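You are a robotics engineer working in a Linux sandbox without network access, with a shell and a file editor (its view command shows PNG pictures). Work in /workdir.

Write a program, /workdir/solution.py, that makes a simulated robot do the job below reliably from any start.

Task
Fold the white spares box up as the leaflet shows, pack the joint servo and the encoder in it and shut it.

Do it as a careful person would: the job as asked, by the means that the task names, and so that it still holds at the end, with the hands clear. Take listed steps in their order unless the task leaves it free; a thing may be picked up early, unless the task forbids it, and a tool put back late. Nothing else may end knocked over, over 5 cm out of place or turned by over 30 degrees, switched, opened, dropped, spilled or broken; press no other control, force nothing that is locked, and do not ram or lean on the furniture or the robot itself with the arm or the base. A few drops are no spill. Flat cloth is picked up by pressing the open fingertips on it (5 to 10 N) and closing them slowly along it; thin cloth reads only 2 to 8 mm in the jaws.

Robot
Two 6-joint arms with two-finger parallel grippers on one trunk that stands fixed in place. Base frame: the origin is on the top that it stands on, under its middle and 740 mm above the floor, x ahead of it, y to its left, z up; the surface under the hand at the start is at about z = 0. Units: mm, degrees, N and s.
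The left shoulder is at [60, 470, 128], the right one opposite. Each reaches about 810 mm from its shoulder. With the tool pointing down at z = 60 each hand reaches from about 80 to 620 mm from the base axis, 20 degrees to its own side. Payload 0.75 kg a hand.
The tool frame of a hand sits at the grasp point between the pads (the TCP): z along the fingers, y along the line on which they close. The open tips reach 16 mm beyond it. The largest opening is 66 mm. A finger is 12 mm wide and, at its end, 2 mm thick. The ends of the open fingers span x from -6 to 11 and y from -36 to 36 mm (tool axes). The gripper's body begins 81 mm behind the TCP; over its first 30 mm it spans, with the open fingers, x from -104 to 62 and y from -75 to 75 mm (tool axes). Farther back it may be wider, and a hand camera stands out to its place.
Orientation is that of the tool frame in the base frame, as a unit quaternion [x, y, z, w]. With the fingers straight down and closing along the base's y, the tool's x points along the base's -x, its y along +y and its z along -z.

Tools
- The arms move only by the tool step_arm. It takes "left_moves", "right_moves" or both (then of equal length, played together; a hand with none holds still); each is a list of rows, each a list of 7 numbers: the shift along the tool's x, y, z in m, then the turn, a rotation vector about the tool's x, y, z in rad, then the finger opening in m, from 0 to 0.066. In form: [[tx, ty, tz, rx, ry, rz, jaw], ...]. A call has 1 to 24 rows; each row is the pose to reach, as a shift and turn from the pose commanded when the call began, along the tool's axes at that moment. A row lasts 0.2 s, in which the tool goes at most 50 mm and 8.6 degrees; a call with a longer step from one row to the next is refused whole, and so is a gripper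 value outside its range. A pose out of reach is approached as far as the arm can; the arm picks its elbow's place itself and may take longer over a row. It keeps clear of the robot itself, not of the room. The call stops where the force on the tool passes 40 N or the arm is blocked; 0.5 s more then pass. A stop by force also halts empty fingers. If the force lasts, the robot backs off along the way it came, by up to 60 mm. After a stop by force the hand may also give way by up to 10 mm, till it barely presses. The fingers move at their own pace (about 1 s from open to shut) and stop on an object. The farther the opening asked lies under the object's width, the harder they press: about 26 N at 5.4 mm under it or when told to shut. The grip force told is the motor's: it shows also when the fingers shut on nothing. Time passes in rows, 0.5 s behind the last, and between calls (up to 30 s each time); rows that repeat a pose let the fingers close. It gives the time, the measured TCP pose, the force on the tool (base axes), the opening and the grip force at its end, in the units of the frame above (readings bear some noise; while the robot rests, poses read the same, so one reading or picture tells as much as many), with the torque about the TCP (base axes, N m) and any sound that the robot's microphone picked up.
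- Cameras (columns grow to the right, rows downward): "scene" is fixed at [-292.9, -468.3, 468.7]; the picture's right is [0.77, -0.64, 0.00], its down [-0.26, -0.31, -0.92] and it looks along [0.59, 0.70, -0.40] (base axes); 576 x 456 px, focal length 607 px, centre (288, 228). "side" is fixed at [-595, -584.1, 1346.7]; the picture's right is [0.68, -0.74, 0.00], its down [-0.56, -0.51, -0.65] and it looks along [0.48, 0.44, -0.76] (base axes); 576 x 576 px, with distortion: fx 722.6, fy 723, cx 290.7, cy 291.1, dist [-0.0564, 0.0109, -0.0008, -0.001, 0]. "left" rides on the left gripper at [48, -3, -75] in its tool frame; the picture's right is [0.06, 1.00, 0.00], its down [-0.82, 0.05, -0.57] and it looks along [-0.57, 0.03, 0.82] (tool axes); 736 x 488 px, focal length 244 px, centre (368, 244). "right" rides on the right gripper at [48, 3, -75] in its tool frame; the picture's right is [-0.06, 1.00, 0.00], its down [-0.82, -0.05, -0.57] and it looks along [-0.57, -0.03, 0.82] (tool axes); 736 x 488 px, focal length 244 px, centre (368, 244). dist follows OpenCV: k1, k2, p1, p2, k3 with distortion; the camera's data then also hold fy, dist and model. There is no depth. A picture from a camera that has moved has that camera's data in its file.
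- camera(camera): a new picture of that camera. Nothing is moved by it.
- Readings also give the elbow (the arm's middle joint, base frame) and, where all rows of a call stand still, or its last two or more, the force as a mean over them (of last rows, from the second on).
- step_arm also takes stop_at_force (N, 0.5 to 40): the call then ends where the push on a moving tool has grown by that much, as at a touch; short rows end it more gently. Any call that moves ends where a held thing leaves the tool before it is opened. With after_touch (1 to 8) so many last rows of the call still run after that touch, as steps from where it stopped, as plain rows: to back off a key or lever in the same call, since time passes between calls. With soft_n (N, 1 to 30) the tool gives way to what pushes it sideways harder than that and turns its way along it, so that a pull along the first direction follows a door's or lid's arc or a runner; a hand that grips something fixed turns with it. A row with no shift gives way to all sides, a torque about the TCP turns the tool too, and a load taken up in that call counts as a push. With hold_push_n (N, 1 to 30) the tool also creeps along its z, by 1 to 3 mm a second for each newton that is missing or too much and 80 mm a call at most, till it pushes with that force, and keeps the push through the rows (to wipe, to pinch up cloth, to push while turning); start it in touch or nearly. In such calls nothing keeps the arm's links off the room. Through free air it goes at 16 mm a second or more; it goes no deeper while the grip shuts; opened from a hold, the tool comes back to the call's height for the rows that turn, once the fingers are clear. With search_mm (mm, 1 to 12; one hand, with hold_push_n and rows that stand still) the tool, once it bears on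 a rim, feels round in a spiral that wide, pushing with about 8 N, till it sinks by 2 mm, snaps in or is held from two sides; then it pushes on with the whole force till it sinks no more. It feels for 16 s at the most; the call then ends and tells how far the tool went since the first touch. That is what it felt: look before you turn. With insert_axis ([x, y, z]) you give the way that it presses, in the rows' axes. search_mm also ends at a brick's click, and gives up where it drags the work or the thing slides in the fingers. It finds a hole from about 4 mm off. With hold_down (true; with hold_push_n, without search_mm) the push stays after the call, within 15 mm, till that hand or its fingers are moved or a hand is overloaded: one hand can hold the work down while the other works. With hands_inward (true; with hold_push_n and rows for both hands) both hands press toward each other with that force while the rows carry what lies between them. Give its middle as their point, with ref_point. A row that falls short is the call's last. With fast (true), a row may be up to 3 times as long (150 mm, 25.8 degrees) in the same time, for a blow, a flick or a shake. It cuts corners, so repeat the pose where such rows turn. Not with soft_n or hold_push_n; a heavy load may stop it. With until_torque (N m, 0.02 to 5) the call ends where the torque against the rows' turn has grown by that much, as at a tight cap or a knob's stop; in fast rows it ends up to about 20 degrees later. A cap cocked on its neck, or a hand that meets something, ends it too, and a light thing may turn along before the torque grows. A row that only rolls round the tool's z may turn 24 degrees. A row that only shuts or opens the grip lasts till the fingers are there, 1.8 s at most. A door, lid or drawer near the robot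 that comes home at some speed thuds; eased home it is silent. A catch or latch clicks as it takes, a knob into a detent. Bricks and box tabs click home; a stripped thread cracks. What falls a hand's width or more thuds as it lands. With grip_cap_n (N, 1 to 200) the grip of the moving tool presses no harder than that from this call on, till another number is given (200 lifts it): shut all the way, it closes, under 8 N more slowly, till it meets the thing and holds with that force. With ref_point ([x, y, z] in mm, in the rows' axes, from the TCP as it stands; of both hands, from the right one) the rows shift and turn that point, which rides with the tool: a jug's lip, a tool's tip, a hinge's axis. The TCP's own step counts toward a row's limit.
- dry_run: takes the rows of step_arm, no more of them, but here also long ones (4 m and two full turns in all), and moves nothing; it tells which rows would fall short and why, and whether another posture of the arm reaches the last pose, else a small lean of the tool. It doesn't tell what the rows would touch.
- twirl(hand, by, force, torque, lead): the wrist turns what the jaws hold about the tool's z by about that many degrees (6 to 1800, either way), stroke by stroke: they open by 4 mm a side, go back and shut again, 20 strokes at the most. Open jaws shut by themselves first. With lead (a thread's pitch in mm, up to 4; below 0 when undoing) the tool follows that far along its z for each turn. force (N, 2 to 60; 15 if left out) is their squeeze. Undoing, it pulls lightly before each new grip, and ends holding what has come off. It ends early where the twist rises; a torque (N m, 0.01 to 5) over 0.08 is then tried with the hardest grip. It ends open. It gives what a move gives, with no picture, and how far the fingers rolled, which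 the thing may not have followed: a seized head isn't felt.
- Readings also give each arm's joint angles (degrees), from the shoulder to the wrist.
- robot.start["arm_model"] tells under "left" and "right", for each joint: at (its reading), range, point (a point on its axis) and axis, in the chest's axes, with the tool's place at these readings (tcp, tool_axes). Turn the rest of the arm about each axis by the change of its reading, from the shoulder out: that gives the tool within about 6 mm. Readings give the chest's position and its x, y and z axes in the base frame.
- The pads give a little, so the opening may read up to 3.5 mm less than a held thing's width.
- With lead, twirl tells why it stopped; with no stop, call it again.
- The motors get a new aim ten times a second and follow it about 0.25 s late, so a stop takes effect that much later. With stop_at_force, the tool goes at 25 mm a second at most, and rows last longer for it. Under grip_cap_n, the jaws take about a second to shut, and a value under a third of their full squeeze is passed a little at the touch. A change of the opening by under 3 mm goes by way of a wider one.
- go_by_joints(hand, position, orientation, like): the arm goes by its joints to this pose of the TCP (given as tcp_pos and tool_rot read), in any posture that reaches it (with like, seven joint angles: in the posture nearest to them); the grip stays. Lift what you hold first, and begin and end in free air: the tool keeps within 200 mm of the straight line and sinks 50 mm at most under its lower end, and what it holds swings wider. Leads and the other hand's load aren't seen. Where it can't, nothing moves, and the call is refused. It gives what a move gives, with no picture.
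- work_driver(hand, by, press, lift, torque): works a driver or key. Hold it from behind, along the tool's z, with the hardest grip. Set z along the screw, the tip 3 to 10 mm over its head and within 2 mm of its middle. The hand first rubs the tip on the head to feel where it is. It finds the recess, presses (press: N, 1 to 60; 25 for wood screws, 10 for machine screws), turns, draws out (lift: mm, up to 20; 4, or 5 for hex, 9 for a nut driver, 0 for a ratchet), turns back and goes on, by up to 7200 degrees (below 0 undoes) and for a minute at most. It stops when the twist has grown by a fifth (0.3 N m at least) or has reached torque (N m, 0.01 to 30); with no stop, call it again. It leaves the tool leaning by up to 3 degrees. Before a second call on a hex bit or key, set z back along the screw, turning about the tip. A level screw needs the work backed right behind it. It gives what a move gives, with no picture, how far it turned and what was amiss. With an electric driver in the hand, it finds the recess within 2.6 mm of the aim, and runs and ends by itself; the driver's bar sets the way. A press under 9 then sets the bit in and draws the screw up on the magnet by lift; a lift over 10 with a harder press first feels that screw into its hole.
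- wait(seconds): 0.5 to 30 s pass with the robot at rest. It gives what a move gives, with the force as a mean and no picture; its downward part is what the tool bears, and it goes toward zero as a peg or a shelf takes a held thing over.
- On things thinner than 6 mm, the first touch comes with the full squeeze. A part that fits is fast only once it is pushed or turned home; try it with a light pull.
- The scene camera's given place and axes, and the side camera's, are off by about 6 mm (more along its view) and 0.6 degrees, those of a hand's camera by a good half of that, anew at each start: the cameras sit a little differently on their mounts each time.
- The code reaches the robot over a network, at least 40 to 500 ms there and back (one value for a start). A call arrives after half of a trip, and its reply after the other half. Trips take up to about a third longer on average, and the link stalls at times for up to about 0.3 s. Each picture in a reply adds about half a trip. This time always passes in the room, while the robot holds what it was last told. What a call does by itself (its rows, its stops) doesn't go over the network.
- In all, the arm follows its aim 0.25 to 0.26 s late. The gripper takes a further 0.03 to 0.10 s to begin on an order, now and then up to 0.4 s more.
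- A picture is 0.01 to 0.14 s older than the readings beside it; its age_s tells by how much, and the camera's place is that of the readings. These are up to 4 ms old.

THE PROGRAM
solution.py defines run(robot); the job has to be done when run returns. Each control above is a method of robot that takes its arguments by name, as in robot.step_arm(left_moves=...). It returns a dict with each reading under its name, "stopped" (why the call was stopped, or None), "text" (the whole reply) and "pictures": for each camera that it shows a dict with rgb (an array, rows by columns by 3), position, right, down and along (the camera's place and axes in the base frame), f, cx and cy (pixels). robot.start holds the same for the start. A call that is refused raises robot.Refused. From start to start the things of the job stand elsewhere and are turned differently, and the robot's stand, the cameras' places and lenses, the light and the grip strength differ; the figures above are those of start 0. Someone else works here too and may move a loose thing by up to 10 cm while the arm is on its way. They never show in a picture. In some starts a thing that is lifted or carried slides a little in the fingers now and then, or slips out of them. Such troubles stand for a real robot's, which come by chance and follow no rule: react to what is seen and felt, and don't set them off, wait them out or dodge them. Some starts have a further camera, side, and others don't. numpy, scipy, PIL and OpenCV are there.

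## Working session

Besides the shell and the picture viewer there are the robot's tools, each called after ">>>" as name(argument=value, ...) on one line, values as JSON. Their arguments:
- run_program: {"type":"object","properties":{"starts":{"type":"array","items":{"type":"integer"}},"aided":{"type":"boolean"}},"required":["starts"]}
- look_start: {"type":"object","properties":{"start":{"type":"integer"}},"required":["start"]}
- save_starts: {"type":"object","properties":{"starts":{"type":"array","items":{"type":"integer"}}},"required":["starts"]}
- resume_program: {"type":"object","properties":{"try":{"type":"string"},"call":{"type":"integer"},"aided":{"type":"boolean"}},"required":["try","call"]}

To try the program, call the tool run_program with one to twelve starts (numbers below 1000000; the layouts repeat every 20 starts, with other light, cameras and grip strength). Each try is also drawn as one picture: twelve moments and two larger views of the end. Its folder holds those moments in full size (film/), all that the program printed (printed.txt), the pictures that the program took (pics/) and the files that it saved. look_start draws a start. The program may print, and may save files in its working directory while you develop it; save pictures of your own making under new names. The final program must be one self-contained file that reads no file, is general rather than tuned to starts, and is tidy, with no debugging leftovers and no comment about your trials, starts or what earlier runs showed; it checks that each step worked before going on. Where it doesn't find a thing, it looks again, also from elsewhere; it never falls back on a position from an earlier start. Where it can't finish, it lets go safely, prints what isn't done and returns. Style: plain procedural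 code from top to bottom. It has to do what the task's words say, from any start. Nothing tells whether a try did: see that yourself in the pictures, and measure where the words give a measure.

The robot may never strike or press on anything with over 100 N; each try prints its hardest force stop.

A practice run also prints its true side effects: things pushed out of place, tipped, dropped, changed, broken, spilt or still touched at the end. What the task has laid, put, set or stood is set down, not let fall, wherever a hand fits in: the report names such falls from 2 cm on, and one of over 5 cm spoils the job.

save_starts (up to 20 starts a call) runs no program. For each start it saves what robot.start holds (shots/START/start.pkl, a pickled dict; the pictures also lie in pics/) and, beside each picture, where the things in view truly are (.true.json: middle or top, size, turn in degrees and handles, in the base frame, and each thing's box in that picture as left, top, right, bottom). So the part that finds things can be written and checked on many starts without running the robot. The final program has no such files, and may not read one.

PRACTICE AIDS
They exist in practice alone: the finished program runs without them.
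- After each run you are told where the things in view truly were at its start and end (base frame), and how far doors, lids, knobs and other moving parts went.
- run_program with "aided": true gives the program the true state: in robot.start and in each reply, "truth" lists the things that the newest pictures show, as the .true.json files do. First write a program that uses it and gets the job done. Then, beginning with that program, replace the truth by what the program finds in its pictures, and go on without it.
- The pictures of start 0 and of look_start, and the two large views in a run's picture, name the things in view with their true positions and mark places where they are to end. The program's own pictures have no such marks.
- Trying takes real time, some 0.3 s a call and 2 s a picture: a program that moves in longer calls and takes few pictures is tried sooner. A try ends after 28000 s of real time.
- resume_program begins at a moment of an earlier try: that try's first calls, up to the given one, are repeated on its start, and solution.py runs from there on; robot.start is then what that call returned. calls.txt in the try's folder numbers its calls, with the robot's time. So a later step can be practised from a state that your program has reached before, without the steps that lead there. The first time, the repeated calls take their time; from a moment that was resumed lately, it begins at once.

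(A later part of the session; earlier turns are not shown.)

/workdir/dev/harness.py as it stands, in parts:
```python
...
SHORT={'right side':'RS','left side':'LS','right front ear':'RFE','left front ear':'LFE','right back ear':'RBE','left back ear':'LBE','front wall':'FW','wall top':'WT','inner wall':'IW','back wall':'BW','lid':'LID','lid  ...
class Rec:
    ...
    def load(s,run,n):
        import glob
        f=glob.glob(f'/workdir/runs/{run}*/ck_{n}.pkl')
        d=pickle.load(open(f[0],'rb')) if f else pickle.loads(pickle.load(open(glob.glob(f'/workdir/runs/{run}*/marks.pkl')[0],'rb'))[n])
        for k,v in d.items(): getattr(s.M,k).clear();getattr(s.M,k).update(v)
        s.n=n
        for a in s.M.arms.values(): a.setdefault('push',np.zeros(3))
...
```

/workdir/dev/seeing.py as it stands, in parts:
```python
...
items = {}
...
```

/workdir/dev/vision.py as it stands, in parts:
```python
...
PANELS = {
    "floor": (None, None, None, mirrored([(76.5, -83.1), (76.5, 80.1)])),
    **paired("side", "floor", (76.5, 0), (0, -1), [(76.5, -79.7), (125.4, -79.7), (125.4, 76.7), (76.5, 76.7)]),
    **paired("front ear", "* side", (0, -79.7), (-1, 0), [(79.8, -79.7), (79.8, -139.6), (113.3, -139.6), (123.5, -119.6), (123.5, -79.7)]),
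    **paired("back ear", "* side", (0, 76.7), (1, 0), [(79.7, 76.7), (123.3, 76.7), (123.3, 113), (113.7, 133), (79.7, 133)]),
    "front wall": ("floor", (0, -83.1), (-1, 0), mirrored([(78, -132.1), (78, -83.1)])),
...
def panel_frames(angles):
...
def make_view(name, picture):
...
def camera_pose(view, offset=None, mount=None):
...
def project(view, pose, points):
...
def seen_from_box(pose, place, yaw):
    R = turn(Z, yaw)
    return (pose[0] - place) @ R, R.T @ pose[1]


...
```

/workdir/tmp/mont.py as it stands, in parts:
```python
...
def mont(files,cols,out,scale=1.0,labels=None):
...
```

```bash
cd /workdir; cat dev/task.py
```

```text
from seeing import *

WORK_PLACE = np.array([207.0, 40.0, 0.0])
WALL = 48.9


def spoke(degrees):
    return np.array([np.cos(np.radians(degrees)), np.sin(np.radians(degrees))])


def in_box(p):
    return (p - box["p"]) @ box["R"]


def other(hand):
    return HANDS[1 - HANDS.index(hand)]


def angle(name):
    return box["angles"].get(name, 0)


def back_off(robot):
    """Both hands let go and draw back from wherever they are."""
    for hand in HANDS:
        tip, R = tip_pose(hand)
        if tip[2] < 180:
            jaw = min(66, arms[hand]["width"] + 14)
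            for path in ([(tip, jaw)] * 3, [(tip - 50 * R[:, 2], jaw), ((tip - 60 * R[:, 2]) * [1, 1, 0] + 190 * Z, jaw)]):
                try:
                    move(robot, hand, *within_reach(hand, [(p, R, jaw, 80, np.zeros(3)) for p, jaw in path]))
                except Trouble as trouble:
                    print("drawing back:", trouble)


# ---------------------------------------------------------------- the two parts

def grasp_for(item):
    """The handiest way to turn the fingers across a part, and their pitch."""
    slants = (0, 25, -25, 50, -50) if item["name"] == "encoder" else (0,)
    options = [((item["yaw"] + side + slant + 180) % 360 - 180, pitch, slant)
               for side in (90, -90) for pitch in (0, -20, 17) for slant in slants]
    for yaw, pitch, _ in sorted(options, key=lambda o: abs(o[0]) / 180 + abs(o[1]) / 15 + (o[1] > 0) + abs(o[2]) / 25):
        R = posture(yaw) @ turn(Y, pitch)
        if all(has_room("right", (item["p"] * [1, 1, 0] + z * Z, R), max(355, item["p"][0] + 30)) for z in (5, 60)):
            return R, pitch
    raise Trouble(f"the hand has no room to take the {item['name']}")


def carry(robot, name, place, R_place, heights):
    """Picks a part up, carries it low over the table and at the given height over the last stretch, and sets it down."""
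    item = inspect_item(robot, name)
    R, pitch = grasp_for(item)
    R_place = R_place @ turn(Y, pitch)
    grip = (item["p"] - 2 * (name == "servo") * turn(Z, item["yaw"])[:, 1]) * [1, 1, 0] + (box["p"][2] + item["floor"] + 5) * Z
    place = place + 5 * Z
    none = np.zeros(3)

    def holds():
        robot.say('holds', 'right')  # dev
        if not 15 < arms["right"]["width"] < 58:
            raise Trouble(f"the {name} isn't in the fingers")

    move(robot, "right", (grip + 75 * Z, R, 66, 150, none), (grip + 30 * Z, R, 66, 100, none), (grip, R, 66, 40, none))
    move(robot, "right", *[(grip, R, 0, 40, none)] * 5, grip_cap_n=200)
    holds()
    move(robot, "right", (grip + 30 * Z, R, 0, 60, none))
    holds()
    for way in heights:
        move(robot, "right", *[(p + 5 * Z, R_place, 0, 90, none) for p in way])
        holds()
    move(robot, "right", (place + 12 * Z, R_place, 0, 70, none), (place, R_place, 0, 25, none), (place, R_place, 0, 25, -2 * Z))
    robot.say('set down', 'right')  # dev
    jaw = min(66, arms["right"]["width"] + 16)
    move(robot, "right", *[(place, R_place, jaw, 25, none)] * 4, (place + 25 * Z, R_place, jaw, 50, none), (place + 110 * Z, R_place, jaw, 150, none))


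def way_to_work_place():
    count = int(2 + abs(box["yaw"]) / 8 + np.linalg.norm(box["p"] - WORK_PLACE) / 60)
    goal = WORK_PLACE + box["p"][2] * Z
    return [(box["p"] + s * (goal - box["p"]), (1 - s) * box["yaw"]) for s in np.linspace(0, 1, count)]


def in_the_way(p):
    return any(np.linalg.norm((place + EDGE_POINT @ turn(Z, yaw).T - p)[:, :2], axis=1).min() < 62 or
               (abs((p - place) @ turn(Z, yaw) - [0, 60, 0])[:2] < [80, 250]).all() for place, yaw in way_to_work_place())


def make_room(robot):
    """Sets the parts aside where they lie in the way of the blank."""
    for _ in range(6):
        find_items(robot)
        blocking = [name for name in ITEMS if in_the_way(items[name]["p"])]
        if not blocking:
            return
        name = min(blocking, key=lambda name: items[name]["p"][1])
        spots = [np.array([x, y, box["p"][2]]) for x, y in ((105, -215), (25, -200), (150, -270), (20, -270), (200, -250))]
        spots = [p for p in spots if not in_the_way(p) and is_free(p, name)]
        if not spots:
            raise Trouble(f"there is no free place to set the {name} aside")
        try:
            carry(robot, name, spots[0], posture(), [[spots[0] + 30 * Z]])
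        except Trouble as trouble:
            print(f"setting the {name} aside:", trouble)
            back_off(robot)
    raise Trouble("the parts could not be set aside")


def pack(robot, name):
    x = 31 if name == "servo" else -31
    move(robot, "left", parked("left"))
    place, front = (box["p"] + box["R"] @ p for p in ([x, 0, CARD], [x, -140, 0]))
    carry(robot, name, place, box["R"] @ posture(), [[front + 30 * Z], [front + 64 * Z, place + 61 * Z]])


# ---------------------------------------------------------------- the blank

def slide_blank(robot):
    """Both hands press on the blank and slide it to the work place."""
    way = way_to_work_place()
    leans = {hand: posture(0, 0, 25 * SIDE[hand]) for hand in HANDS}

    def pressing(hand, spot, pose, z=CARD + 1, speed=50, push=(0, 0, 0)):
        R = turn(Z, pose[1])
        return pose[0] + R @ [*spot, z], R @ leans[hand], 0, speed, np.array(push, float)

    strip = range(-170, 261, 20) if angle("front wall") < 5 else range(-20, 261, 20)
    across = (0, 25, -25, 50, -50) if angle("left side") + angle("right side") < 10 else (0,)
    spots = {hand: [np.array([x, y]) for x in across for y in strip
                    if all(has_room(hand, w := pressing(hand, (x, y), pose), max(355, way[0][0][0] + 120))
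                           and np.linalg.norm((w[0] - arms[hand]["points"][0])[:2]) > 225 for pose in (way[0], way[-1]))]
             for hand in HANDS}
    pairs = [(min(a[1] - b[1], 260) - 0.5 * (abs(a[0]) + abs(b[0])) - 0.1 * abs(a[1] + b[1] - 80), *a, *b)
             for a in spots["left"] for b in spots["right"] if a[1] - b[1] >= 130]
    if not pairs:
        raise Trouble("the hands can't reach the blank to slide it")
    spot = dict(zip(HANDS, np.reshape(max(pairs)[1:], (2, 2))))
    robot.log_line(f'spots {spot}')  # dev
    glide(robot, **{hand: [pressing(hand, spot[hand], way[0], z, speed) for z, speed in ((90, 200), (14, 110), (CARD + 1, 30))]
                    + [pressing(hand, spot[hand], way[0], push=-8 * Z)] for hand in HANDS})
    pull = {}
    for hand in HANDS:
        run = pressing(hand, spot[hand], way[-1])[0] - pressing(hand, spot[hand], way[0])[0]
        pull[hand] = 3 * run / max(np.linalg.norm(run), 5) - 8 * Z
    glide(robot, **{hand: [pressing(hand, spot[hand], pose, push=pull[hand]) for pose in way] for hand in HANDS})
    set_box(*way[-1])
    robot.say('dragged', *HANDS)  # dev
    glide(robot, **{hand: [pressing(hand, spot[hand], way[-1], z, speed) for z, speed in ((CARD + 1, 30), (14, 50), (90, 150))] for hand in HANDS})


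def bring_to_work_place(robot, slack):
    for _ in range(5):
        if np.linalg.norm((box["p"] - WORK_PLACE)[:2]) < slack and abs(box["yaw"]) < slack / 2.5 or angle("back wall") > 20:
            return
        make_room(robot)
        look(robot)
        try:
            slide_blank(robot)
        except Trouble as trouble:
            print("sliding the blank:", trouble)
            back_off(robot)
        look(robot)


def hold_down(robot, hand, x, y, lean, jaw=60, yaw=90, pull=(0, 0)):
    """One hand presses the card to the table. Gives its way back up."""
    R = posture(-yaw * SIDE[hand], 0, lean * SIDE[hand])
    z = 4 if jaw == 0 else 6
    move(robot, hand, at(x, y, 100, R, jaw, 200), at(x, y, 16, R, jaw, 110), at(x, y, z, R, jaw, 30),
         at(x, y, z, R, jaw, 30, push=(*pull, -18.5)))
    return [at(x, y, z, R, jaw, 30), at(x, y, 16, R, jaw, 60), at(x, y, 100, R, jaw, 150)]


def crease_pose(hand, crease, outward, jaw, lean):
    """Poses, measured from a crease, of the pad that works the panel beyond it."""
    u = np.array([*outward, 0.0])
    flip = SIDE[hand] * u[0] + u[1]
    upright = np.c_[np.cross(flip * u, -Z), flip * u, -Z]

    def pose(out, z, push=(0, 0), speed=50, away=0):
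        R = turn(X, -away * SIDE[hand]) @ turn(np.cross(u, Z), lean) @ upright
        return at(*(crease + out * u[:2]), z, R, jaw, speed, flip * jaw / 2, push[0] * u + push[1] * Z)
    return pose


def lift_edge(robot, hand, crease, outward, width, top):
    """Presses a pad against the edge of a flat panel and lifts it till the crease gives."""
    pose = crease_pose(hand, crease, outward, 66, -5)
    move(robot, hand, pose(width + 7, 14, speed=120), pose(width + 7, 0, speed=30), pose(width + 7, 0, (0, -8)))
    move(robot, hand, pose(width, 0, (-12, -4), 15))
    for a in (15, 30, top):
        move(robot, hand, pose(*(width * spoke(a)), -11 * spoke(a) + 4 * spoke(a + 90), 20))
    robot.say('lifted', hand)  # dev
    move(robot, hand, pose(*(width * spoke(top - 11))), pose(57, 30))


def fold_side(robot, name):
    s = 1 if name == "right side" else -1
    y = 0 if s > 0 else 55
    crease, outward = np.array([76.5 * s, y]), (s, 0)
    wide, pose = crease_pose("left", crease, outward, 66, -5), crease_pose("left", crease, outward, 30, -10)
    move(robot, "left", at(90 * s, y + 120, 170, posture(-90, 0, 25), 66, 200))
    release = hold_down(robot, "right", -26 * s, y, 42, 0, pull=(5 * s, 0))
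    move(robot, "left", wide(57, 100, speed=200, away=20), wide(57, 60, speed=200))
    if angle(name) < 10:
        lift_edge(robot, "left", crease, outward, WALL, 45)
    if angle(name) < 45:
        move(robot, "left", wide(WALL + 7, 14), wide(WALL + 7, 1, speed=30), wide(WALL - 4, 1, (-5, 0), 20))
        move(robot, "left", *[crease_pose("left", crease, outward, jaw, lean)(*((WALL - 4) * spoke(a) - [0, 6]), -6 * spoke(a) + 4 * spoke(a + 90), 20)
                              for a, jaw, lean in ((20, 56, -6), (35, 42, -8), (50, 30, -10))])
        robot.say('raised', 'left')  # dev
    else:
        move(robot, "left", wide(45, 40), pose(42, 30))

    def behind(a, force):
        place = 0.8 * WALL * spoke(a) + CARD / 2 * (spoke(a - 90) + [0, 1])
        return pose(*place, force * spoke(a + 90), away=28 * min(1, (a - 45) / 50))

    move(robot, "left", pose(0.42 * WALL, 0.7 * WALL, (-5, 0), away=10), *[behind(a, 5) for a in (90, 110, 130)])
    move(robot, "left", behind(150, 12))
    move(robot, "left", behind(160, 15))
    robot.say('pushed', 'left', 'right')  # dev
    pause(robot, 6)
    move(robot, "left", *[behind(a, 0) for a in (130, 100, 75)], pose(0.5 * WALL, 80, speed=120, away=25), pose(0.5 * WALL, 170, speed=200, away=35))
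    move(robot, "right", *release)


def fold_ears(robot, end):
    hand = "left" if end == "back" else "right"
    sy = SIDE[hand]
    release = hold_down(robot, other(hand), 0, -55 if end == "back" else 114, 34 if end == "back" else 30)
    move(robot, hand, at(0, 130 * sy, 120, posture(-90 * sy, 0, 15 * sy), 40, 200))
    for sx, side in ((1, "right"), (-1, "left")):
        def pose(ear, jaw, rise=0, speed=60, wall=91):
            swing = turn(Y, sx * (90 - wall)) @ turn(Z, sx * sy * ear)
            place = [76.5 * sx, 78.2 * sy - 1.5, CARD / 2] + swing @ [0, 40 * sy, 27 + rise]
            return at(*place, swing @ posture(-90 * sy), jaw, speed)

        rest, wall = angle(f"{side} {end} ear"), angle(f"{side} side")
        if rest < GOALS[f"{side} {end} ear"][0]:
            move(robot, hand, pose(rest, 40, 60, 200, wall), pose(rest, 40, 0, 100, wall))
            move(robot, hand, *[pose(rest, 0, wall=wall)] * 4, grip_cap_n=200)
            if not 0.8 < arms[hand]["width"] < 4.5:
                raise Trouble(f"the {side} {end} ear isn't between the fingers")
            move(robot, hand, *within_reach(hand, [pose(a, 0) for a in [*np.linspace(rest, 141, 14)[1:], 146, 151, 155]]))
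            robot.say('rolled', hand)  # dev
            pause(robot, 4 if end == "front" else 1)
            move(robot, hand, *[pose(a, 0) for a in (134, 113, 92)], pose(92, 24), pose(92, 24), pose(92, 24, 60, 100))
    move(robot, hand, at(0, 130 * sy, 120, posture(-90 * sy, 0, 15 * sy), 40, 200))
    move(robot, other(hand), *release)


def fold_front_wall(robot):
    hinge = np.array([0, -83.1, CARD / 2])

    def pad(y, z, lean, jaw, speed=30, push=(0, 0), wall=90):
        """The place of the inner fingertip, for the wall upright or, turned with it, at another angle."""
        Q = turn(X, 90 - wall)
        return at(*(hinge + Q @ ([35, y, z] - hinge)), Q @ posture(0, 0, -lean), jaw, speed, jaw / 2, (0, *push))

    release = hold_down(robot, "left", -17, 10, 30, 0, 0, (0, -5))
    pose = crease_pose("right", np.array([-8, -83.1]), (0, -1), 30, -10)
    wall = angle("front wall")
    if wall < 20:
        move(robot, "right", pose(110, 90, speed=200))
        if angle("inner wall") < 10:
            lift_edge(robot, "right", np.array([-8, -135.6]), (0, -1), 50.3, 52)
        move(robot, "right", pose(110, 2), pose(100, 2, (-5, 0), 20))
        move(robot, "right", *[pose(out, z, (-3, 1)) for out, z in ((92, 20), (78, 42), (58, 60), (38, 72), (18, 78), (0, 80))])
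        robot.say('curled', 'right')  # dev
        move(robot, "right", pose(18, 78), pose(70, 66), pose(90, 110, speed=100))
    rolling = [(-75, 64, 50, 16, (8, -6)), (-69, 59, 40, 22, (7, -8)), (-66.5, 52, 30, 22, (4, -9)), (-66, 43, 20, 22, (0, -7)),
               (-60, 27, 8, 27, (-1, -5)), (-58, 14, 0, 27, (-1, -4)), (-58, 7, 0, 27, (-1, -2))]
    if angle("wall top") < 30:
        move(robot, "right", pad(-175, 90, 30, 16, 120), pad(-165, 50, 50, 16, 100))
        move(robot, "right", *[pad(y, z, 50, 16, 40) for y, z in ((-122, 50), (-100, 60), (-85, 64))])
    else:
        wall = np.clip(wall, 45, 90)
        move(robot, "right", pad(-70, 125, 10, 40, 150, wall=wall), pad(-58, 75, 20, 40, 100, wall=wall), pad(-54, 55, 20, 40, wall=wall))
        move(robot, "right", *[pad(-54 + 6 * s, 55 + 4 * s, 20 + 10 * s, 40, 40, wall=wall + s * (90 - wall)) for s in np.linspace(0, 1, 5)])
        robot.say('hooked', 'right')  # dev
        rolling = [(-66, 58, 30, 22, (4, -3))] + rolling[2:]
    for y, z, lean, jaw, push in rolling:
        move(robot, "right", pad(y, z, lean, jaw, 20, push))
        robot.say(f'roll {z}', 'right')  # dev
    state["clicked"] = False
    for z in (6.5, 5, 8, 5):
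        move(robot, "right", pad(-58, z, 0, 27, 100), pad(-66, z, 0, 20, 20))
        move(robot, "right", *[pad(-79.6, z, 0, 0, push=(0, 2))] * 4, grip_cap_n=200)
        robot.say('pinched', 'right')  # dev
        closed = arms["right"]["width"] < 9.8
        move(robot, "right", *[pad(-62 + 4 * (not closed), z, 0, 27)] * 3)
        if closed:
            move(robot, "right", pad(-66, 62, 0, 27, 100), pad(-78, 62, 0, 0), pad(-78, 62, 0, 0), pad(-78, 53, 0, 0))
            for force in (10, 18, 24):
                move(robot, "right", pad(-78, 53, 0, 0, push=(0, -force)))
            robot.say('pressed', 'right')  # dev
            move(robot, "right", pad(-78, 53, 0, 0), pad(-78, 64, 0, 0), pad(-66, 64, 0, 27), pad(-66, 64, 0, 27))
            if state["clicked"]:
                break
    state["latched"] = state["clicked"] or closed and state.get("pressed home")
    state["pressed home"] = closed
    move(robot, "right", pad(-60, 70, 0, 30, 100), pad(-100, 130, 0, 30, 100))
    move(robot, "left", *release)


def crease_back_wall(robot):
    """One hand pins the back wall while the other tips the tray up, so that this crease gives rather than the lid's."""
    hinge = np.array([0, 80.1, CARD / 2])

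    def tipped(a, y, z=30, push=(0, 0), speed=50):
        Q = turn(X, -a)
        return at(*(hinge + Q @ ([0, y, z] - hinge)), posture(0, 0, -30), 0, speed, 0, Q @ [0, *push])

    release = hold_down(robot, "left", 0, 116, 35, pull=(0, -3))
    move(robot, "right", tipped(0, -110, 80, speed=150), tipped(0, -95, speed=100), tipped(0, -87, speed=25), tipped(0, -87, push=(7, 0)))
    move(robot, "right", *[tipped(a, -87, push=(7, 1)) for a in range(2, 45, 6)])
    robot.say('tipped', 'right')  # dev
    pause(robot, 2)
    move(robot, "right", *[tipped(a, -87, push=(4, 0)) for a in (36, 28, 20)], tipped(20, -105), tipped(20, -125, 70, speed=120))
    move(robot, "left", *release)


def raise_back_wall(robot):
    R = turn(X, -35) @ turn(Y, 25) @ DOWN

    def ramp(a, out=0, speed=70):
        return at(*([10, 80.1 + out, 0] + np.r_[0, 241.4 * spoke(a)] + 22 * R[:, 2]), R, 40, speed, 20)

    release = hold_down(robot, "right", 0, -22, 22)
    rest = max(6, angle("back wall") + 0.8 * angle("lid") - 5)
    move(robot, "left", ramp(rest + 40, 40, 200), ramp(rest + 18, 45, 200), ramp(rest + 9, 32), ramp(rest, 26), ramp(rest, 0, 40))
    move(robot, "left", *[ramp(a) for a in np.linspace(rest, 100, 12)[1:]])
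    robot.say('raised', 'left')  # dev
    pause(robot, 4)
    move(robot, "left", *[ramp(a, 0, 120) for a in (85, 70, 55, 42)], ramp(50, 60), ramp(68, 60, 150))
    move(robot, "right", *release)


def astride(name, angles, x, y, slant, flip, jaw, back=0, speed=80):
    """A waypoint for fingers astride a panel, at a point of the flat blank, coming from the lid's end with a slant."""
    R, t = panel_frames(angles)[name]
    along = -np.array([*spoke(90 - slant), 0])
    tool = np.c_[np.cross(flip * Z, along), flip * Z, along]
    return at(*(R @ ([x, y, CARD / 2] - back * along) + t), R @ tool, jaw, speed)


def bend_on_lid(robot, name, grip, raised, there, back, wait):
    """The left hand takes a wing or the flap, lifts the lid with it and rolls it over its crease and back."""
    x, y, slant, flip = grip

    def pose(wall, fold, jaw, back=0, slant=slant):
        return astride(name, {"back wall": wall, "lid": angle("lid"), name: fold}, x, y, slant, flip, jaw, back)

    def catching(wall, back):
        return pose(wall, angle(name), 66, back, 0)[:1] + pose(raised, angle(name), 66, 0, slant / 5)[1:3] + (120, np.zeros(3))

    rest = angle("back wall")
    move(robot, "left", catching(rest + 15, 85), catching(rest, 50), catching(rest, 0), catching((rest + raised) / 2, 0), pose(raised, angle(name), 66))
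    move(robot, "left", *[pose(raised, angle(name), 0)] * 5, grip_cap_n=200)
    robot.say('grip', 'left')  # dev
    if not 0.8 < arms["left"]["width"] < 4.5:
        raise Trouble(f"the {name} isn't between the fingers")
    folds = np.linspace(angle(name), there[-1][1], 12)[1:]
    move(robot, "left", *[pose(np.interp(fold, *np.transpose(there)[::-1]), fold, 0) for fold in folds])
    robot.say('rolled', 'left')  # dev
    pause(robot, wait)
    move(robot, "left", *[pose(*step, 0) for step in back], *[pose(*back[-1], 30)] * 2, pose(*back[-1], 30, 80))


def fold_wings(robot):
    release = hold_down(robot, "right", 0, -22, 22)
    for s, name in ((1, "right lid wing"), (-1, "left lid wing")):
        if angle(name) < GOALS[name][0]:
            bend_on_lid(robot, name, (100 * s, 248, 23 * s, -s), 68, ((68, 25), (64, 100), (66, 162)), ((64, 140), (60, 118), (56, 95)), 4)
    move(robot, "right", *release)


def fold_flap(robot):
    release = hold_down(robot, "right", 0, -22, 22)
    bend_on_lid(robot, "lid flap", (0, 297, 15, -1), 60, ((60, 0), (52, 25), (42, 55), (36, 85)), ((38, 65), (40, 45)), 0.5)
    move(robot, "right", *release)


def shut_lid(robot):
    def front(y, z, lean=48, speed=60, push=(0, 0, 0)):
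        return at(0, y, z, posture(0, 0, -lean), 0, speed, 0, push)

    def behind(wall, lid, along, lean, side=20, off=3.5, speed=70):
        R, t = panel_frames({"back wall": wall, "lid": lid})["lid"]
        return at(*(R @ [0, 128.8 + along, CARD / 2 - off] + t), turn(X, -lean) @ turn(Y, side) @ DOWN, 62, speed, -31)

    def corner(gape, push=(0, 0, 0), y=80.6, z=42, speed=40):
        return at(0, y, z, posture(0, 0, gape + 8), 58, speed, 29, push)

    def on_flap(gape, fold, push=0, off=2.5, along=24):
        R, t = panel_frames({"back wall": 90, "lid": 90 - gape, "lid flap": fold})["lid flap"]
        return at(*(R @ [0, 281.7 + along, CARD / 2 - off] + t), posture(0, 0, -48), 0, 30, 0, (0, push, 0))

    wall = angle("back wall")
    move(robot, "right", front(-125, 100, 40, 200), front(-105, 34, speed=100), front(-87, 32, speed=40))
    move(robot, "left", behind(wall + 25, 0, 245, 30, speed=200), behind(wall + 13, 0, 245, 35, speed=150),
         behind(wall - 4, 0, 205, 40, off=25, speed=150), behind(wall + 3, 0, 135, 45, off=28))
    move(robot, "left", behind(60, 0, 130, 45), behind(80, 0, 105, 45, 10), behind(90, 8, 75, 42, 0), behind(90, 25, 62, 38, 0),
         behind(90, 42, 55, 34, 0, 2), behind(90, 52, 55, 31, 0, 2))
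    robot.say('upright', 'left', 'right')  # dev
    move(robot, "left", corner(35, y=86, z=48), corner(22))
    robot.say('lowered', 'left', 'right')  # dev
    move(robot, "right", front(-125, 40), front(-125, 120, speed=100), on_flap(22, 40, off=12)[:3] + (100, np.zeros(3)))
    for fold, force in ((52, 1), (65, 2), (80, 3), (95, 4), (102, 4)):
        glide(robot, right=[on_flap(22, fold, force)], left=[corner(22, (0, -force / 2, 0))])
    robot.say('flap in', 'left', 'right')  # dev
    for gape, fold, along in ((17, 102, 24), (12, 100, 24), (9, 97, 16)):
        glide(robot, right=[on_flap(gape, fold, 4, along=along)], left=[corner(gape, (0, -1.5, -2))])
    robot.say('entered', 'left', 'right')  # dev
    glide(robot, right=[front(-90, 70)], left=[corner(9, (0, 0, -2))])
    move(robot, "right", front(-80, 95, 35), front(-55, 85, 25), front(-55, 62, 25, 30))
    glide(robot, right=[front(-55, 54, 25, 20)], left=[corner(3)])
    robot.say('down', 'left', 'right')  # dev
    pause(robot, 5)
    move(robot, "left", corner(3, y=90, z=50), corner(10, y=100, z=130, speed=100))
    move(robot, "right", front(-55, 62, 25, 20), front(-80, 140, 25, 100))


# ---------------------------------------------------------------- the job

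GOALS = {"right side": (87, 104), "left side": (87, 104), "right back ear": (74, 110), "left back ear": (74, 110),
         "right front ear": (85, 110), "left front ear": (85, 110), "right lid wing": (84, 115), "left lid wing": (84, 115)}


def between(goals):
    return all(low <= angle(name) <= high for name, (low, high) in goals.items())


def goals_of(word):
    return {name: goal for name, goal in GOALS.items() if word in name}


STEPS = [
    ("fold the right side up", fold_side, ["right side"], lambda: between(goals_of("right side"))),
    ("fold the left side up", fold_side, ["left side"], lambda: between(goals_of("left side"))),
    ("fold the back ears in", fold_ears, ["back"], lambda: between(goals_of("back ear"))),
    ("fold the front ears in", fold_ears, ["front"], lambda: between(goals_of("front ear"))),
    ("roll the front wall over", fold_front_wall, [], lambda: state.get("latched") and angle("front wall") > 80),
    ("crease the back wall", crease_back_wall, [], lambda: angle("back wall") > 7),
    ("raise the back wall", raise_back_wall, [], lambda: angle("back wall") > 30),
    ("fold the wings in", fold_wings, [], lambda: between(goals_of("wing"))),
    ("fold the flap in", fold_flap, [], lambda: angle("lid flap") > 30),
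    ("pack the servo", pack, ["servo"], lambda: is_packed("servo")),
    ("pack the encoder", pack, ["encoder"], lambda: is_packed("encoder")),
    ("shut the lid", shut_lid, [], lambda: between({"back wall": (82, 98), "lid": (84, 100), "lid flap": (78, 105)})),
]


def work_through(robot, first=0, last=99):
    for words, action, arguments, done in STEPS[first:last]:
        for attempt in range(4):
            if done():
                break
            if attempt == 3:
                raise Trouble(f"could not {words}")
            bring_to_work_place(robot, 14)
            robot.check(words)  # dev
            try:
                action(robot, *arguments)
            except Trouble as trouble:
                print(f"while trying to {words}:", trouble)
                robot.say(f'TROUBLE {trouble}', *HANDS)  # dev
                back_off(robot)
            look(robot)


def set_out(robot):
    set_up_arms(robot.start)
    anchor(robot)
    locate_blank(robot)
    calibrate_on_blank(robot)
    bring_to_work_place(robot, 7)
    calibrate_on_blank(robot)
    look(robot)
```

```bash
cd /workdir; cat dev/harness.py; ls runs | tail -20; for d in runs/059*; do echo $d; ls $d/cams | wc -l; done; cat tmp/mont.py; cat tmp/off.py; cat tmp/truths.py
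```

```text
import pickle,time,numpy as np,os,copy
np.set_printoptions(precision=1,suppress=True,linewidth=200)
SHORT={'right side':'RS','left side':'LS','right front ear':'RFE','left front ear':'LFE','right back ear':'RBE','left back ear':'LBE','front wall':'FW','wall top':'WT','inner wall':'IW','back wall':'BW','lid':'LID','lid flap':'FL','right lid wing':'RW','left lid wing':'LW'}
class Rec:
    def __init__(s,robot,M,n0=0):
        s.robot=robot;s.shown={};s.start=robot.start;s.Refused=robot.Refused;s.n=n0;s.M=M;s.t0=time.time();s.truth=robot.start.get('truth',[]);s.t=robot.start.get('t',0);s.log=[];s.marks={};s.known={t['name']:t for t in s.truth}
    def __getattr__(s,name):
        f=getattr(s.robot,name)
        def call(*a,**k):
            r=f(*a,**k);s.n+=1;s.t=r.get('t',s.t)
            if r.get('truth'): s.truth=r['truth'];s.known.update({t['name']:t for t in s.truth})
            if r.get('heard'): s.log_line(f"   [{s.n}] heard {r['heard']}")
            if name=='camera':
                os.makedirs('cams',exist_ok=True)
                pickle.dump(dict(name=k.get('camera'),pic=r['pictures'][k.get('camera')],truth=r.get('truth'),known=s.known,state=s.snapshot()),open(f'cams/{s.n:04d}.pkl','wb'))
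            return r
        return call
    def snapshot(s): return {'arms':s.M.arms,'box':s.M.box,'items':s.M.items,'state':{k:v for k,v in s.M.state.items() if k!='groups'}}
    def mark(s):
        s.marks[s.n]=pickle.dumps(s.snapshot());pickle.dump(s.marks,open('marks.pkl','wb'))
    def check(s,name):
        s.mark();s.log_line(f'== {name}: call {s.n}, t {s.t:.0f}, real {time.time()-s.t0:.0f}')
    def load(s,run,n):
        import glob
        f=glob.glob(f'/workdir/runs/{run}*/ck_{n}.pkl')
        d=pickle.load(open(f[0],'rb')) if f else pickle.loads(pickle.load(open(glob.glob(f'/workdir/runs/{run}*/marks.pkl')[0],'rb'))[n])
        for k,v in d.items(): getattr(s.M,k).clear();getattr(s.M,k).update(v)
        s.n=n
        for a in s.M.arms.values(): a.setdefault('push',np.zeros(3))
    def angles(s):
        o=[]
        for t in s.truth:
            n=t['name'].replace('white spares box ','')
            if n in('encoder','joint servo'):
                v=np.array([*t['centre'],t['yaw'],t['tilt']])
                if abs(v-s.shown.get(n,0)).max()>2: o.append(f'{n[-5:]}{v.astype(int)}');s.shown[n]=v
            if n in SHORT and abs(t['now']-s.shown.get(n,0))>=1.5: o.append(f"{SHORT[n]}={t['now']:.0f}");s.shown[n]=t['now']
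            if n=='white spares box':
                v=np.array([*t['centre'][:2],t['yaw'],t['tilt']])
                if abs(v-s.shown.get(n,0)).max()>1.5: o.insert(0,f'box{v.astype(int)}');s.shown[n]=v
        return ' '.join(o)
    def say(s,label,*hands):
        M=s.M;o=''
        for h in hands:
            p=(M.tip_pose(h)[0]-M.box['p'])@M.box['R'];a=(M.tip_pose(h,M.arms[h]['aim'])[0]-M.box['p'])@M.box['R']
            o+=f" {h[0]}{p} err{p-a} F{(M.arms[h]['force']@M.box['R']).round(0)} w{M.arms[h]['width']}"
        s.log_line(f'[{s.n}] {label}{o} | {s.angles()}')
    def dump(s): pickle.dump(s.log,open('log.pkl','wb'))
    def true_pose(s):
        T={t['name'].replace('white spares box ',''):t for t in s.truth}
        b=T['white spares box'];ys=[]
        for n,off in(('right side',-90),('left side',90),('front wall',180),('back wall',0)):
            if n in T: ys.append((np.degrees(np.arctan2(T[n]['axis'][1],T[n]['axis'][0]))-off+180)%360-180)
        yaw=np.mean(ys+[b['yaw']]);R=s.M.turn(s.M.Z,yaw)
        ps=[np.array(b['centre'])+R@[0,1.5,0]]
        for n,c in(('right side',(76.5,-1.5)),('left side',(-76.5,-1.5)),('front wall',(0,-83.1)),('back wall',(0,80.1))):
            if n in T: ps.append(np.array(T[n]['pivot'])-R@[*c,0])
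        return np.mean(ps,0)*[1,1,0],yaw
    def sync(s):
        M=s.M;p,yaw=s.true_pose()
        if 'gauge' not in M.state: R=M.turn(M.Z,M.box['yaw']-yaw);M.state['gauge']=(R,M.box['p']-R@p)
        R,t=M.state['gauge'];M.set_box(R@p+t,yaw+np.degrees(np.arctan2(R[1,0],R[0,0])))
    def log_line(s,line):
        with open('log.txt','a') as f: f.write(line+'\n')
    def true_angles(s): return {n:s.known['white spares box '+n]['now'] for n in SHORT if 'white spares box '+n in s.known}
    def ang(s,name): return s.known['white spares box '+name]['now']
    def dry(s,label,**paths):
        M=s.M;rows={};n=max(len(p) for p in paths.values())
        for h,path in paths.items():
            p0,R0=M.arms[h]['sent'];q=M.arms[h]['aim'];rows[h+'_moves']=[]
            for k in range(n):
                tip,R,jaw=path[min(k,len(path)-1)][:3]
                q=M.inverse(h,tip-R@M.TIP,R,q);p=tip-R@M.TIP
                rows[h+'_moves'].append([*map(float,(p-p0)@R0/1000),*map(float,M.to_vector(R0.T@R)),jaw/1000])
        r=s.robot.dry_run(**rows);s.n+=1
        print(label,'->',r['text'][:150].replace('\n',' | '))
048_start11
049_start11
050_start11
051_start11
052_start11
053_start11
054_start11
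055_start11
056_start11
057_start11
058_start0
058_start2
058_start4
058_start7
059_start19
059_start2
059_start4
059_start6
059_start9
060_start9
runs/059_start19
68
runs/059_start2
71
runs/059_start4
65
runs/059_start6
67
runs/059_start9
57
import sys,cv2,numpy as np
def mont(files,cols,out,scale=1.0,labels=None):
    ims=[cv2.imread(f) if isinstance(f,str) else f for f in files]
    ims=[cv2.resize(i,None,fx=scale,fy=scale,interpolation=cv2.INTER_AREA if scale<1 else cv2.INTER_CUBIC) for i in ims]
    h=max(i.shape[0] for i in ims);w=max(i.shape[1] for i in ims)
    rows=(len(ims)+cols-1)//cols
    M=np.zeros((rows*h,cols*w,3),np.uint8)
    for k,i in enumerate(ims):
        r,c=divmod(k,cols)
        M[r*h:r*h+i.shape[0],c*w:c*w+i.shape[1]]=i
        t=labels[k] if labels else (files[k].split('/')[-1] if isinstance(files[k],str) else str(k))
        cv2.putText(M,str(t),(c*w+3,r*h+14),0,0.5,(0,0,255),1)
    cv2.imwrite(out,M)
if __name__=='__main__':
    mont(sys.argv[4:],int(sys.argv[2]),sys.argv[1],float(sys.argv[3]))
import sys,pickle,glob;sys.path.insert(0,'/workdir/dev')
import task as M
from task import *
np.set_printoptions(precision=1,suppress=True,linewidth=200)
def load(run,n):
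    f=glob.glob(f'/workdir/runs/{run}*/ck_{n}.pkl')
    d=pickle.load(open(f[0],'rb')) if f else pickle.loads(pickle.load(open(glob.glob(f'/workdir/runs/{run}*/marks.pkl')[0],'rb'))[n])
    for k,v in d.items(): getattr(M,k).clear();getattr(M,k).update(v)
import json,pickle,numpy as np
def load(i):
    T={}
    for c in ['scene','side','left','right']:
        try:
            for t in json.load(open(f'shots/{i}/pics/000_{c}.true.json'))['things']: T[t['name']]=t
        except FileNotFoundError: pass
    return T
if __name__=='__main__':
  names=set()
  for i in range(20):
    T=load(i);names|=set(T)
    d=pickle.load(open(f'shots/{i}/start.pkl','rb'))
    s=''
    for n in ['white spares box','joint servo','encoder','leaflet']:
        if n in T: s+=f"{n[-7:]} {T[n]['centre']} {T[n].get('yaw')} | "
    print(i,s,T['white spares box']['size'],d['left_tcp_pos'],d['right_tcp_pos'],list(d['pictures']))
  print(sorted(names))
  # hinge geometry in the box frame
  G={}
  for i in range(20):
    T=load(i);b=T['white spares box inside'];a=np.radians(b['yaw']);R=np.array([[np.cos(a),np.sin(a),0],[-np.sin(a),np.cos(a),0],[0,0,1]])
    o=np.array(b['top'])*[1,1,0]
    for n,t in T.items():
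        if 'pivot' in t:
            G.setdefault(n,[]).append(np.r_[R@(np.array(t['centre'])-o),R@(np.array(t['pivot'])-o),R@np.array(t['axis']),R@(np.array(t['handles'][0])-o) if 'handles' in t else [0,0,0],t['shut_open']])
  np.set_printoptions(precision=1,suppress=True,linewidth=200)
  for n,v in sorted(G.items()): print(n[17:].ljust(18),len(v),np.mean(v,0),np.std(v,0).max())
```

```bash
cd /workdir; cat > tmp/camlist.py <<'E'
import sys,pickle,glob,numpy as np
sys.path.insert(0,'/workdir/dev')
from harness import SHORT
for run in sys.argv[1:]:
  for f in sorted(glob.glob(f'/workdir/runs/{run}/cams/*.pkl')):
    d=pickle.load(open(f,'rb'))
    a={SHORT[n]:round(d['known']['white spares box '+n]['now']) for n in SHORT if 'white spares box '+n in d['known']}
    print(f[-8:-4],d['name'][0],' '.join(f'{k}{v}' for k,v in a.items() if abs(v)>2))
E
python tmp/camlist.py 059_start6; python - <<'E'
import pickle
d=pickle.load(open('/workdir/runs/059_start6/cams/'+sorted(__import__('os').listdir('/workdir/runs/059_start6/cams'))[-1],'rb'))
for t in d['truth']: print(t)
print(d['pic'].keys())
E
```

```text
0005 l 
0007 l 
0009 l 
0011 l 
0013 l 
0016 r 
0018 r 
0020 r 
0022 r 
0024 r 
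0028 r 
0030 r 
0032 r 
0041 r 
0043 r 
0045 l 
0046 r 
0051 l 
0052 r 
0055 r 
0057 r 
0059 l 
0060 r 
0065 l 
0066 r 
0069 l 
0071 l 
0073 l 
0075 l 
0077 l 
0080 r 
0082 r 
0084 r 
0086 r 
0088 r 
0091 l 
0092 r 
0112 l RS94 RFE-42 RBE-42
0113 r RS94 RFE-42 RBE-42
0133 l RS94 LS93 RFE-42 LFE-36 RBE-42 LBE-31
0134 r RS94 LS93 RFE-42 LFE-36 RBE-42 LBE-31
0153 l RS91 LS90 RFE-42 LFE-36 RBE85 LBE85
0154 r RS91 LS90 RFE-42 LFE-36 RBE85 LBE85
0173 l RS92 LS90 RFE90 LFE89 RBE85 LBE85
0174 r RS92 LS90 RFE90 LFE89 RBE85 LBE85
0204 l RS91 LS90 RFE90 LFE90 RBE85 LBE85 FW90 WT70 IW106
0205 r RS91 LS90 RFE90 LFE90 RBE85 LBE85 FW90 WT70 IW106
0225 l RS91 LS90 RFE90 LFE90 RBE85 LBE85 FW90 WT83 IW96
0226 r RS91 LS90 RFE90 LFE90 RBE85 LBE85 FW90 WT83 IW96
0235 l RS90 LS90 RFE90 LFE90 RBE85 LBE84 FW90 WT83 IW96 BW15
0236 r RS90 LS90 RFE90 LFE90 RBE85 LBE84 FW90 WT83 IW96 BW15
0246 l RS90 LS90 RFE90 LFE90 RBE86 LBE86 FW90 WT83 IW96 BW40 LID4
0247 r RS90 LS90 RFE90 LFE90 RBE86 LBE86 FW90 WT83 IW96 BW40 LID4
0265 l RS90 LS89 RFE90 LFE90 RBE86 LBE85 FW90 WT83 IW96 BW39 LID4 FL-5 RW88 LW87
0266 r RS90 LS89 RFE90 LFE90 RBE86 LBE85 FW90 WT83 IW96 BW39 LID4 FL-5 RW88 LW87
0276 l RS90 LS89 RFE90 LFE90 RBE86 LBE85 FW90 WT83 IW96 BW37 LID4 FL43 RW88 LW87
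0277 r RS90 LS89 RFE90 LFE90 RBE86 LBE85 FW90 WT83 IW96 BW37 LID4 FL43 RW88 LW87
0280 r RS90 LS89 RFE90 LFE90 RBE86 LBE85 FW90 WT83 IW96 BW37 LID4 FL43 RW88 LW87
0289 l RS90 LS89 RFE90 LFE90 RBE86 LBE85 FW90 WT83 IW96 BW37 LID4 FL43 RW88 LW87
0290 r RS90 LS89 RFE90 LFE90 RBE86 LBE85 FW90 WT83 IW96 BW37 LID4 FL43 RW88 LW87
0293 r RS90 LS89 RFE90 LFE90 RBE86 LBE85 FW90 WT83 IW96 BW37 LID4 FL43 RW88 LW87
0302 l RS90 LS89 RFE90 LFE90 RBE86 LBE85 FW90 WT83 IW96 BW37 LID4 FL43 RW88 LW87
0303 r RS90 LS89 RFE90 LFE90 RBE86 LBE85 FW90 WT83 IW96 BW37 LID4 FL43 RW88 LW87
0324 l RS90 LS89 RFE90 LFE90 RBE89 LBE89 FW89 WT83 IW96 BW87 LID92 FL88 RW88 LW88
0325 r RS90 LS89 RFE90 LFE90 RBE89 LBE89 FW89 WT83 IW96 BW87 LID92 FL88 RW88 LW88
0328 l RS90 LS89 RFE90 LFE90 RBE89 LBE89 FW89 WT83 IW96 BW87 LID92 FL88 RW88 LW88
0329 r RS90 LS89 RFE90 LFE90 RBE89 LBE89 FW89 WT83 IW96 BW87 LID92 FL88 RW88 LW88
{'name': 'white spares box', 'centre': [205.0, 33.0, 2.0], 'size': [153.0, 163.0, 3.0], 'yaw': 1.0, 'tilt': 0, 'foot_top_z': [0.0, 3.0]}
{'name': 'joint servo', 'centre': [241.0, 33.0, 13.0], 'size': [54.0, 50.0, 20.0], 'yaw': -89.0, 'tilt': 0, 'foot_top_z': [3.0, 23.0]}
{'name': 'white spares box inside', 'top': [205.0, 34.0, 3.0], 'size': [126.0, 126.0], 'yaw': 1.0}
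{'name': 'encoder', 'centre': [171.0, 32.0, 13.0], 'size': [42.0, 48.0, 20.0], 'yaw': 91.0, 'tilt': 0, 'foot_top_z': [3.0, 23.0]}
{'name': 'white spares box wall top', 'centre': [207.0, -46.0, 51.0], 'moves': 'turns', 'axis': [-1.0, -0.02, 0.0], 'pivot': [207.0, -49.0, 51.0], 'now': 83.2, 'shut_open': [90.0, 0.0]}
{'name': 'white spares box lid flap', 'centre': [206.0, -38.0, 32.0], 'handles': [[206.0, -38.0, 20.0]], 'moves': 'turns', 'axis': [1.0, 0.02, 0.0], 'pivot': [206.0, -37.0, 52.0], 'now': 87.6, 'shut_open': [90.0, 0.0]}
{'name': 'white spares box front wall', 'centre': [207.0, -49.0, 26.0], 'moves': 'turns', 'axis': [-1.0, -0.02, 0.0], 'pivot': [207.0, -49.0, 2.0], 'now': 89.4, 'shut_open': [90.0, 0.0]}
{'name': 'white spares box inner wall', 'centre': [206.0, -42.0, 27.0], 'handles': [[206.0, -42.0, 11.0]], 'moves': 'turns', 'axis': [-1.0, -0.02, 0.0], 'pivot': [206.0, -43.0, 51.0], 'now': 96.0, 'shut_open': [90.0, 0.0]}
{'name': 'white spares box back wall', 'centre': [203.0, 115.0, 26.0], 'moves': 'turns', 'axis': [1.0, 0.02, 0.0], 'pivot': [203.0, 114.0, 2.0], 'now': 87.3, 'shut_open': [90.0, 0.0]}
{'name': 'white spares box left front ear', 'centre': [159.0, -47.0, 26.0], 'handles': [[182.0, -47.0, 17.0]], 'moves': 'turns', 'axis': [-0.01, 0.0, 1.0], 'pivot': [130.0, -47.0, 27.0], 'now': 89.6, 'shut_open': [90.0, 0.0]}
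{'name': 'white spares box right front ear', 'centre': [254.0, -45.0, 26.0], 'handles': [[231.0, -45.0, 22.0]], 'moves': 'turns', 'axis': [0.0, 0.0, -1.0], 'pivot': [283.0, -44.0, 27.0], 'now': 89.6, 'shut_open': [90.0, 0.0]}
{'name': 'white spares box lid', 'centre': [205.0, 40.0, 51.0], 'moves': 'turns', 'axis': [1.0, 0.02, 0.0], 'pivot': [203.0, 116.0, 50.0], 'now': 91.9, 'shut_open': [90.0, 0.0]}
{'name': 'white spares box right back ear', 'centre': [252.0, 112.0, 26.0], 'handles': [[231.0, 112.0, 22.0]], 'moves': 'turns', 'axis': [0.0, 0.0, 1.0], 'pivot': [280.0, 112.0, 27.0], 'now': 89.4, 'shut_open': [90.0, 0.0]}
{'name': 'white spares box left back ear', 'centre': [154.0, 110.0, 26.0], 'handles': [[175.0, 111.0, 17.0]], 'moves': 'turns', 'axis': [0.01, 0.0, -1.0], 'pivot': [126.0, 109.0, 27.0], 'now': 89.4, 'shut_open': [90.0, 0.0]}
{'name': 'white spares box left lid wing', 'centre': [132.0, 35.0, 33.0], 'handles': [[132.0, 23.0, 19.0]], 'moves': 'turns', 'axis': [0.02, -1.0, 0.01], 'pivot': [133.0, 38.0, 51.0], 'now': 87.8, 'shut_open': [90.0, 0.0]}
{'name': 'white spares box right lid wing', 'centre': [277.0, 38.0, 33.0], 'handles': [[278.0, 26.0, 19.0]], 'moves': 'turns', 'axis': [-0.02, 1.0, -0.01], 'pivot': [277.0, 41.0, 51.0], 'now': 87.9, 'shut_open': [90.0, 0.0]}
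dict_keys(['position', 'right', 'down', 'along', 'f', 'cx', 'cy', 'age_s', 'rgb'])
```

```bash
cd /workdir; cat > tmp/data.py <<'E'
import sys,pickle,glob,numpy as np,cv2
sys.path.insert(0,'/workdir/dev');sys.path.insert(0,'/workdir/tmp')
import task as M
from task import *
from harness import SHORT,Rec
from mont import mont
np.set_printoptions(precision=1,suppress=True,linewidth=200)
def load(run,n):
    """restores the state at that picture; returns view, true angles, true pose (gauge), record"""
    d=pickle.load(open(f'/workdir/runs/{run}/cams/{n:04d}.pkl','rb'))
    for k,v in d['state'].items(): getattr(M,k).clear();getattr(M,k).update(v)
    view=make_view(d['name'],d['pic'])
    ang={n:d['known']['white spares box '+n]['now'] for n in SHORT if 'white spares box '+n in d['known']}
    return view,ang,d
def true_pose(d):
    r=Rec.__new__(Rec);r.M=M;r.truth=d['truth']
    if not any(t['name']=='white spares box' for t in r.truth): r.truth=list(d['known'].values())
    p,yaw=Rec.true_pose(r)
    if 'gauge' in state:
        R,t=state['gauge'];return R@p+t,yaw+np.degrees(np.arctan2(R[1,0],R[0,0]))
    return p,yaw
def looks(run):
    fs=sorted(int(f[-8:-4]) for f in glob.glob(f'/workdir/runs/{run}/cams/*.pkl'))
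    return [n for n in fs if n+1 in fs]
def overlay(view,ang,place,yaw,scale=2,colour=(0,0,255)):
    im=cv2.resize(view['rgb'][...,::-1].copy(),None,fx=scale,fy=scale,interpolation=cv2.INTER_CUBIC)
    pose=seen_from_box(camera_pose(view),place,yaw)
    for n,(R,t) in panel_frames(ang).items():
        o=np.array(PANELS[n][3],float)
        for z in (0,3):
            px,seen=project(view,pose,np.c_[o,np.full(len(o),z)]@R.T+t)
            cv2.polylines(im,[np.round(((px+0.5)*scale-0.5)*16).astype(np.int32)],True,colour if z else (255,0,0),1,cv2.LINE_AA,4)
    return im
E
python - <<'E'
import sys;sys.path.insert(0,'/workdir/tmp')
from data import *
ims=[]
for n in (112,113,153,154,204,205):
    v,a,d=load('059_start6',n);ims.append(v['rgb'][...,::-1])
mont(ims,2,'tmp/m.png',1.0)
ims=[]
for n in (235,236,265,266,324,325):
    v,a,d=load('059_start6',n);ims.append(v['rgb'][...,::-1])
mont(ims,2,'tmp/m2.png',1.0)
E
```

```text
(no output)
```

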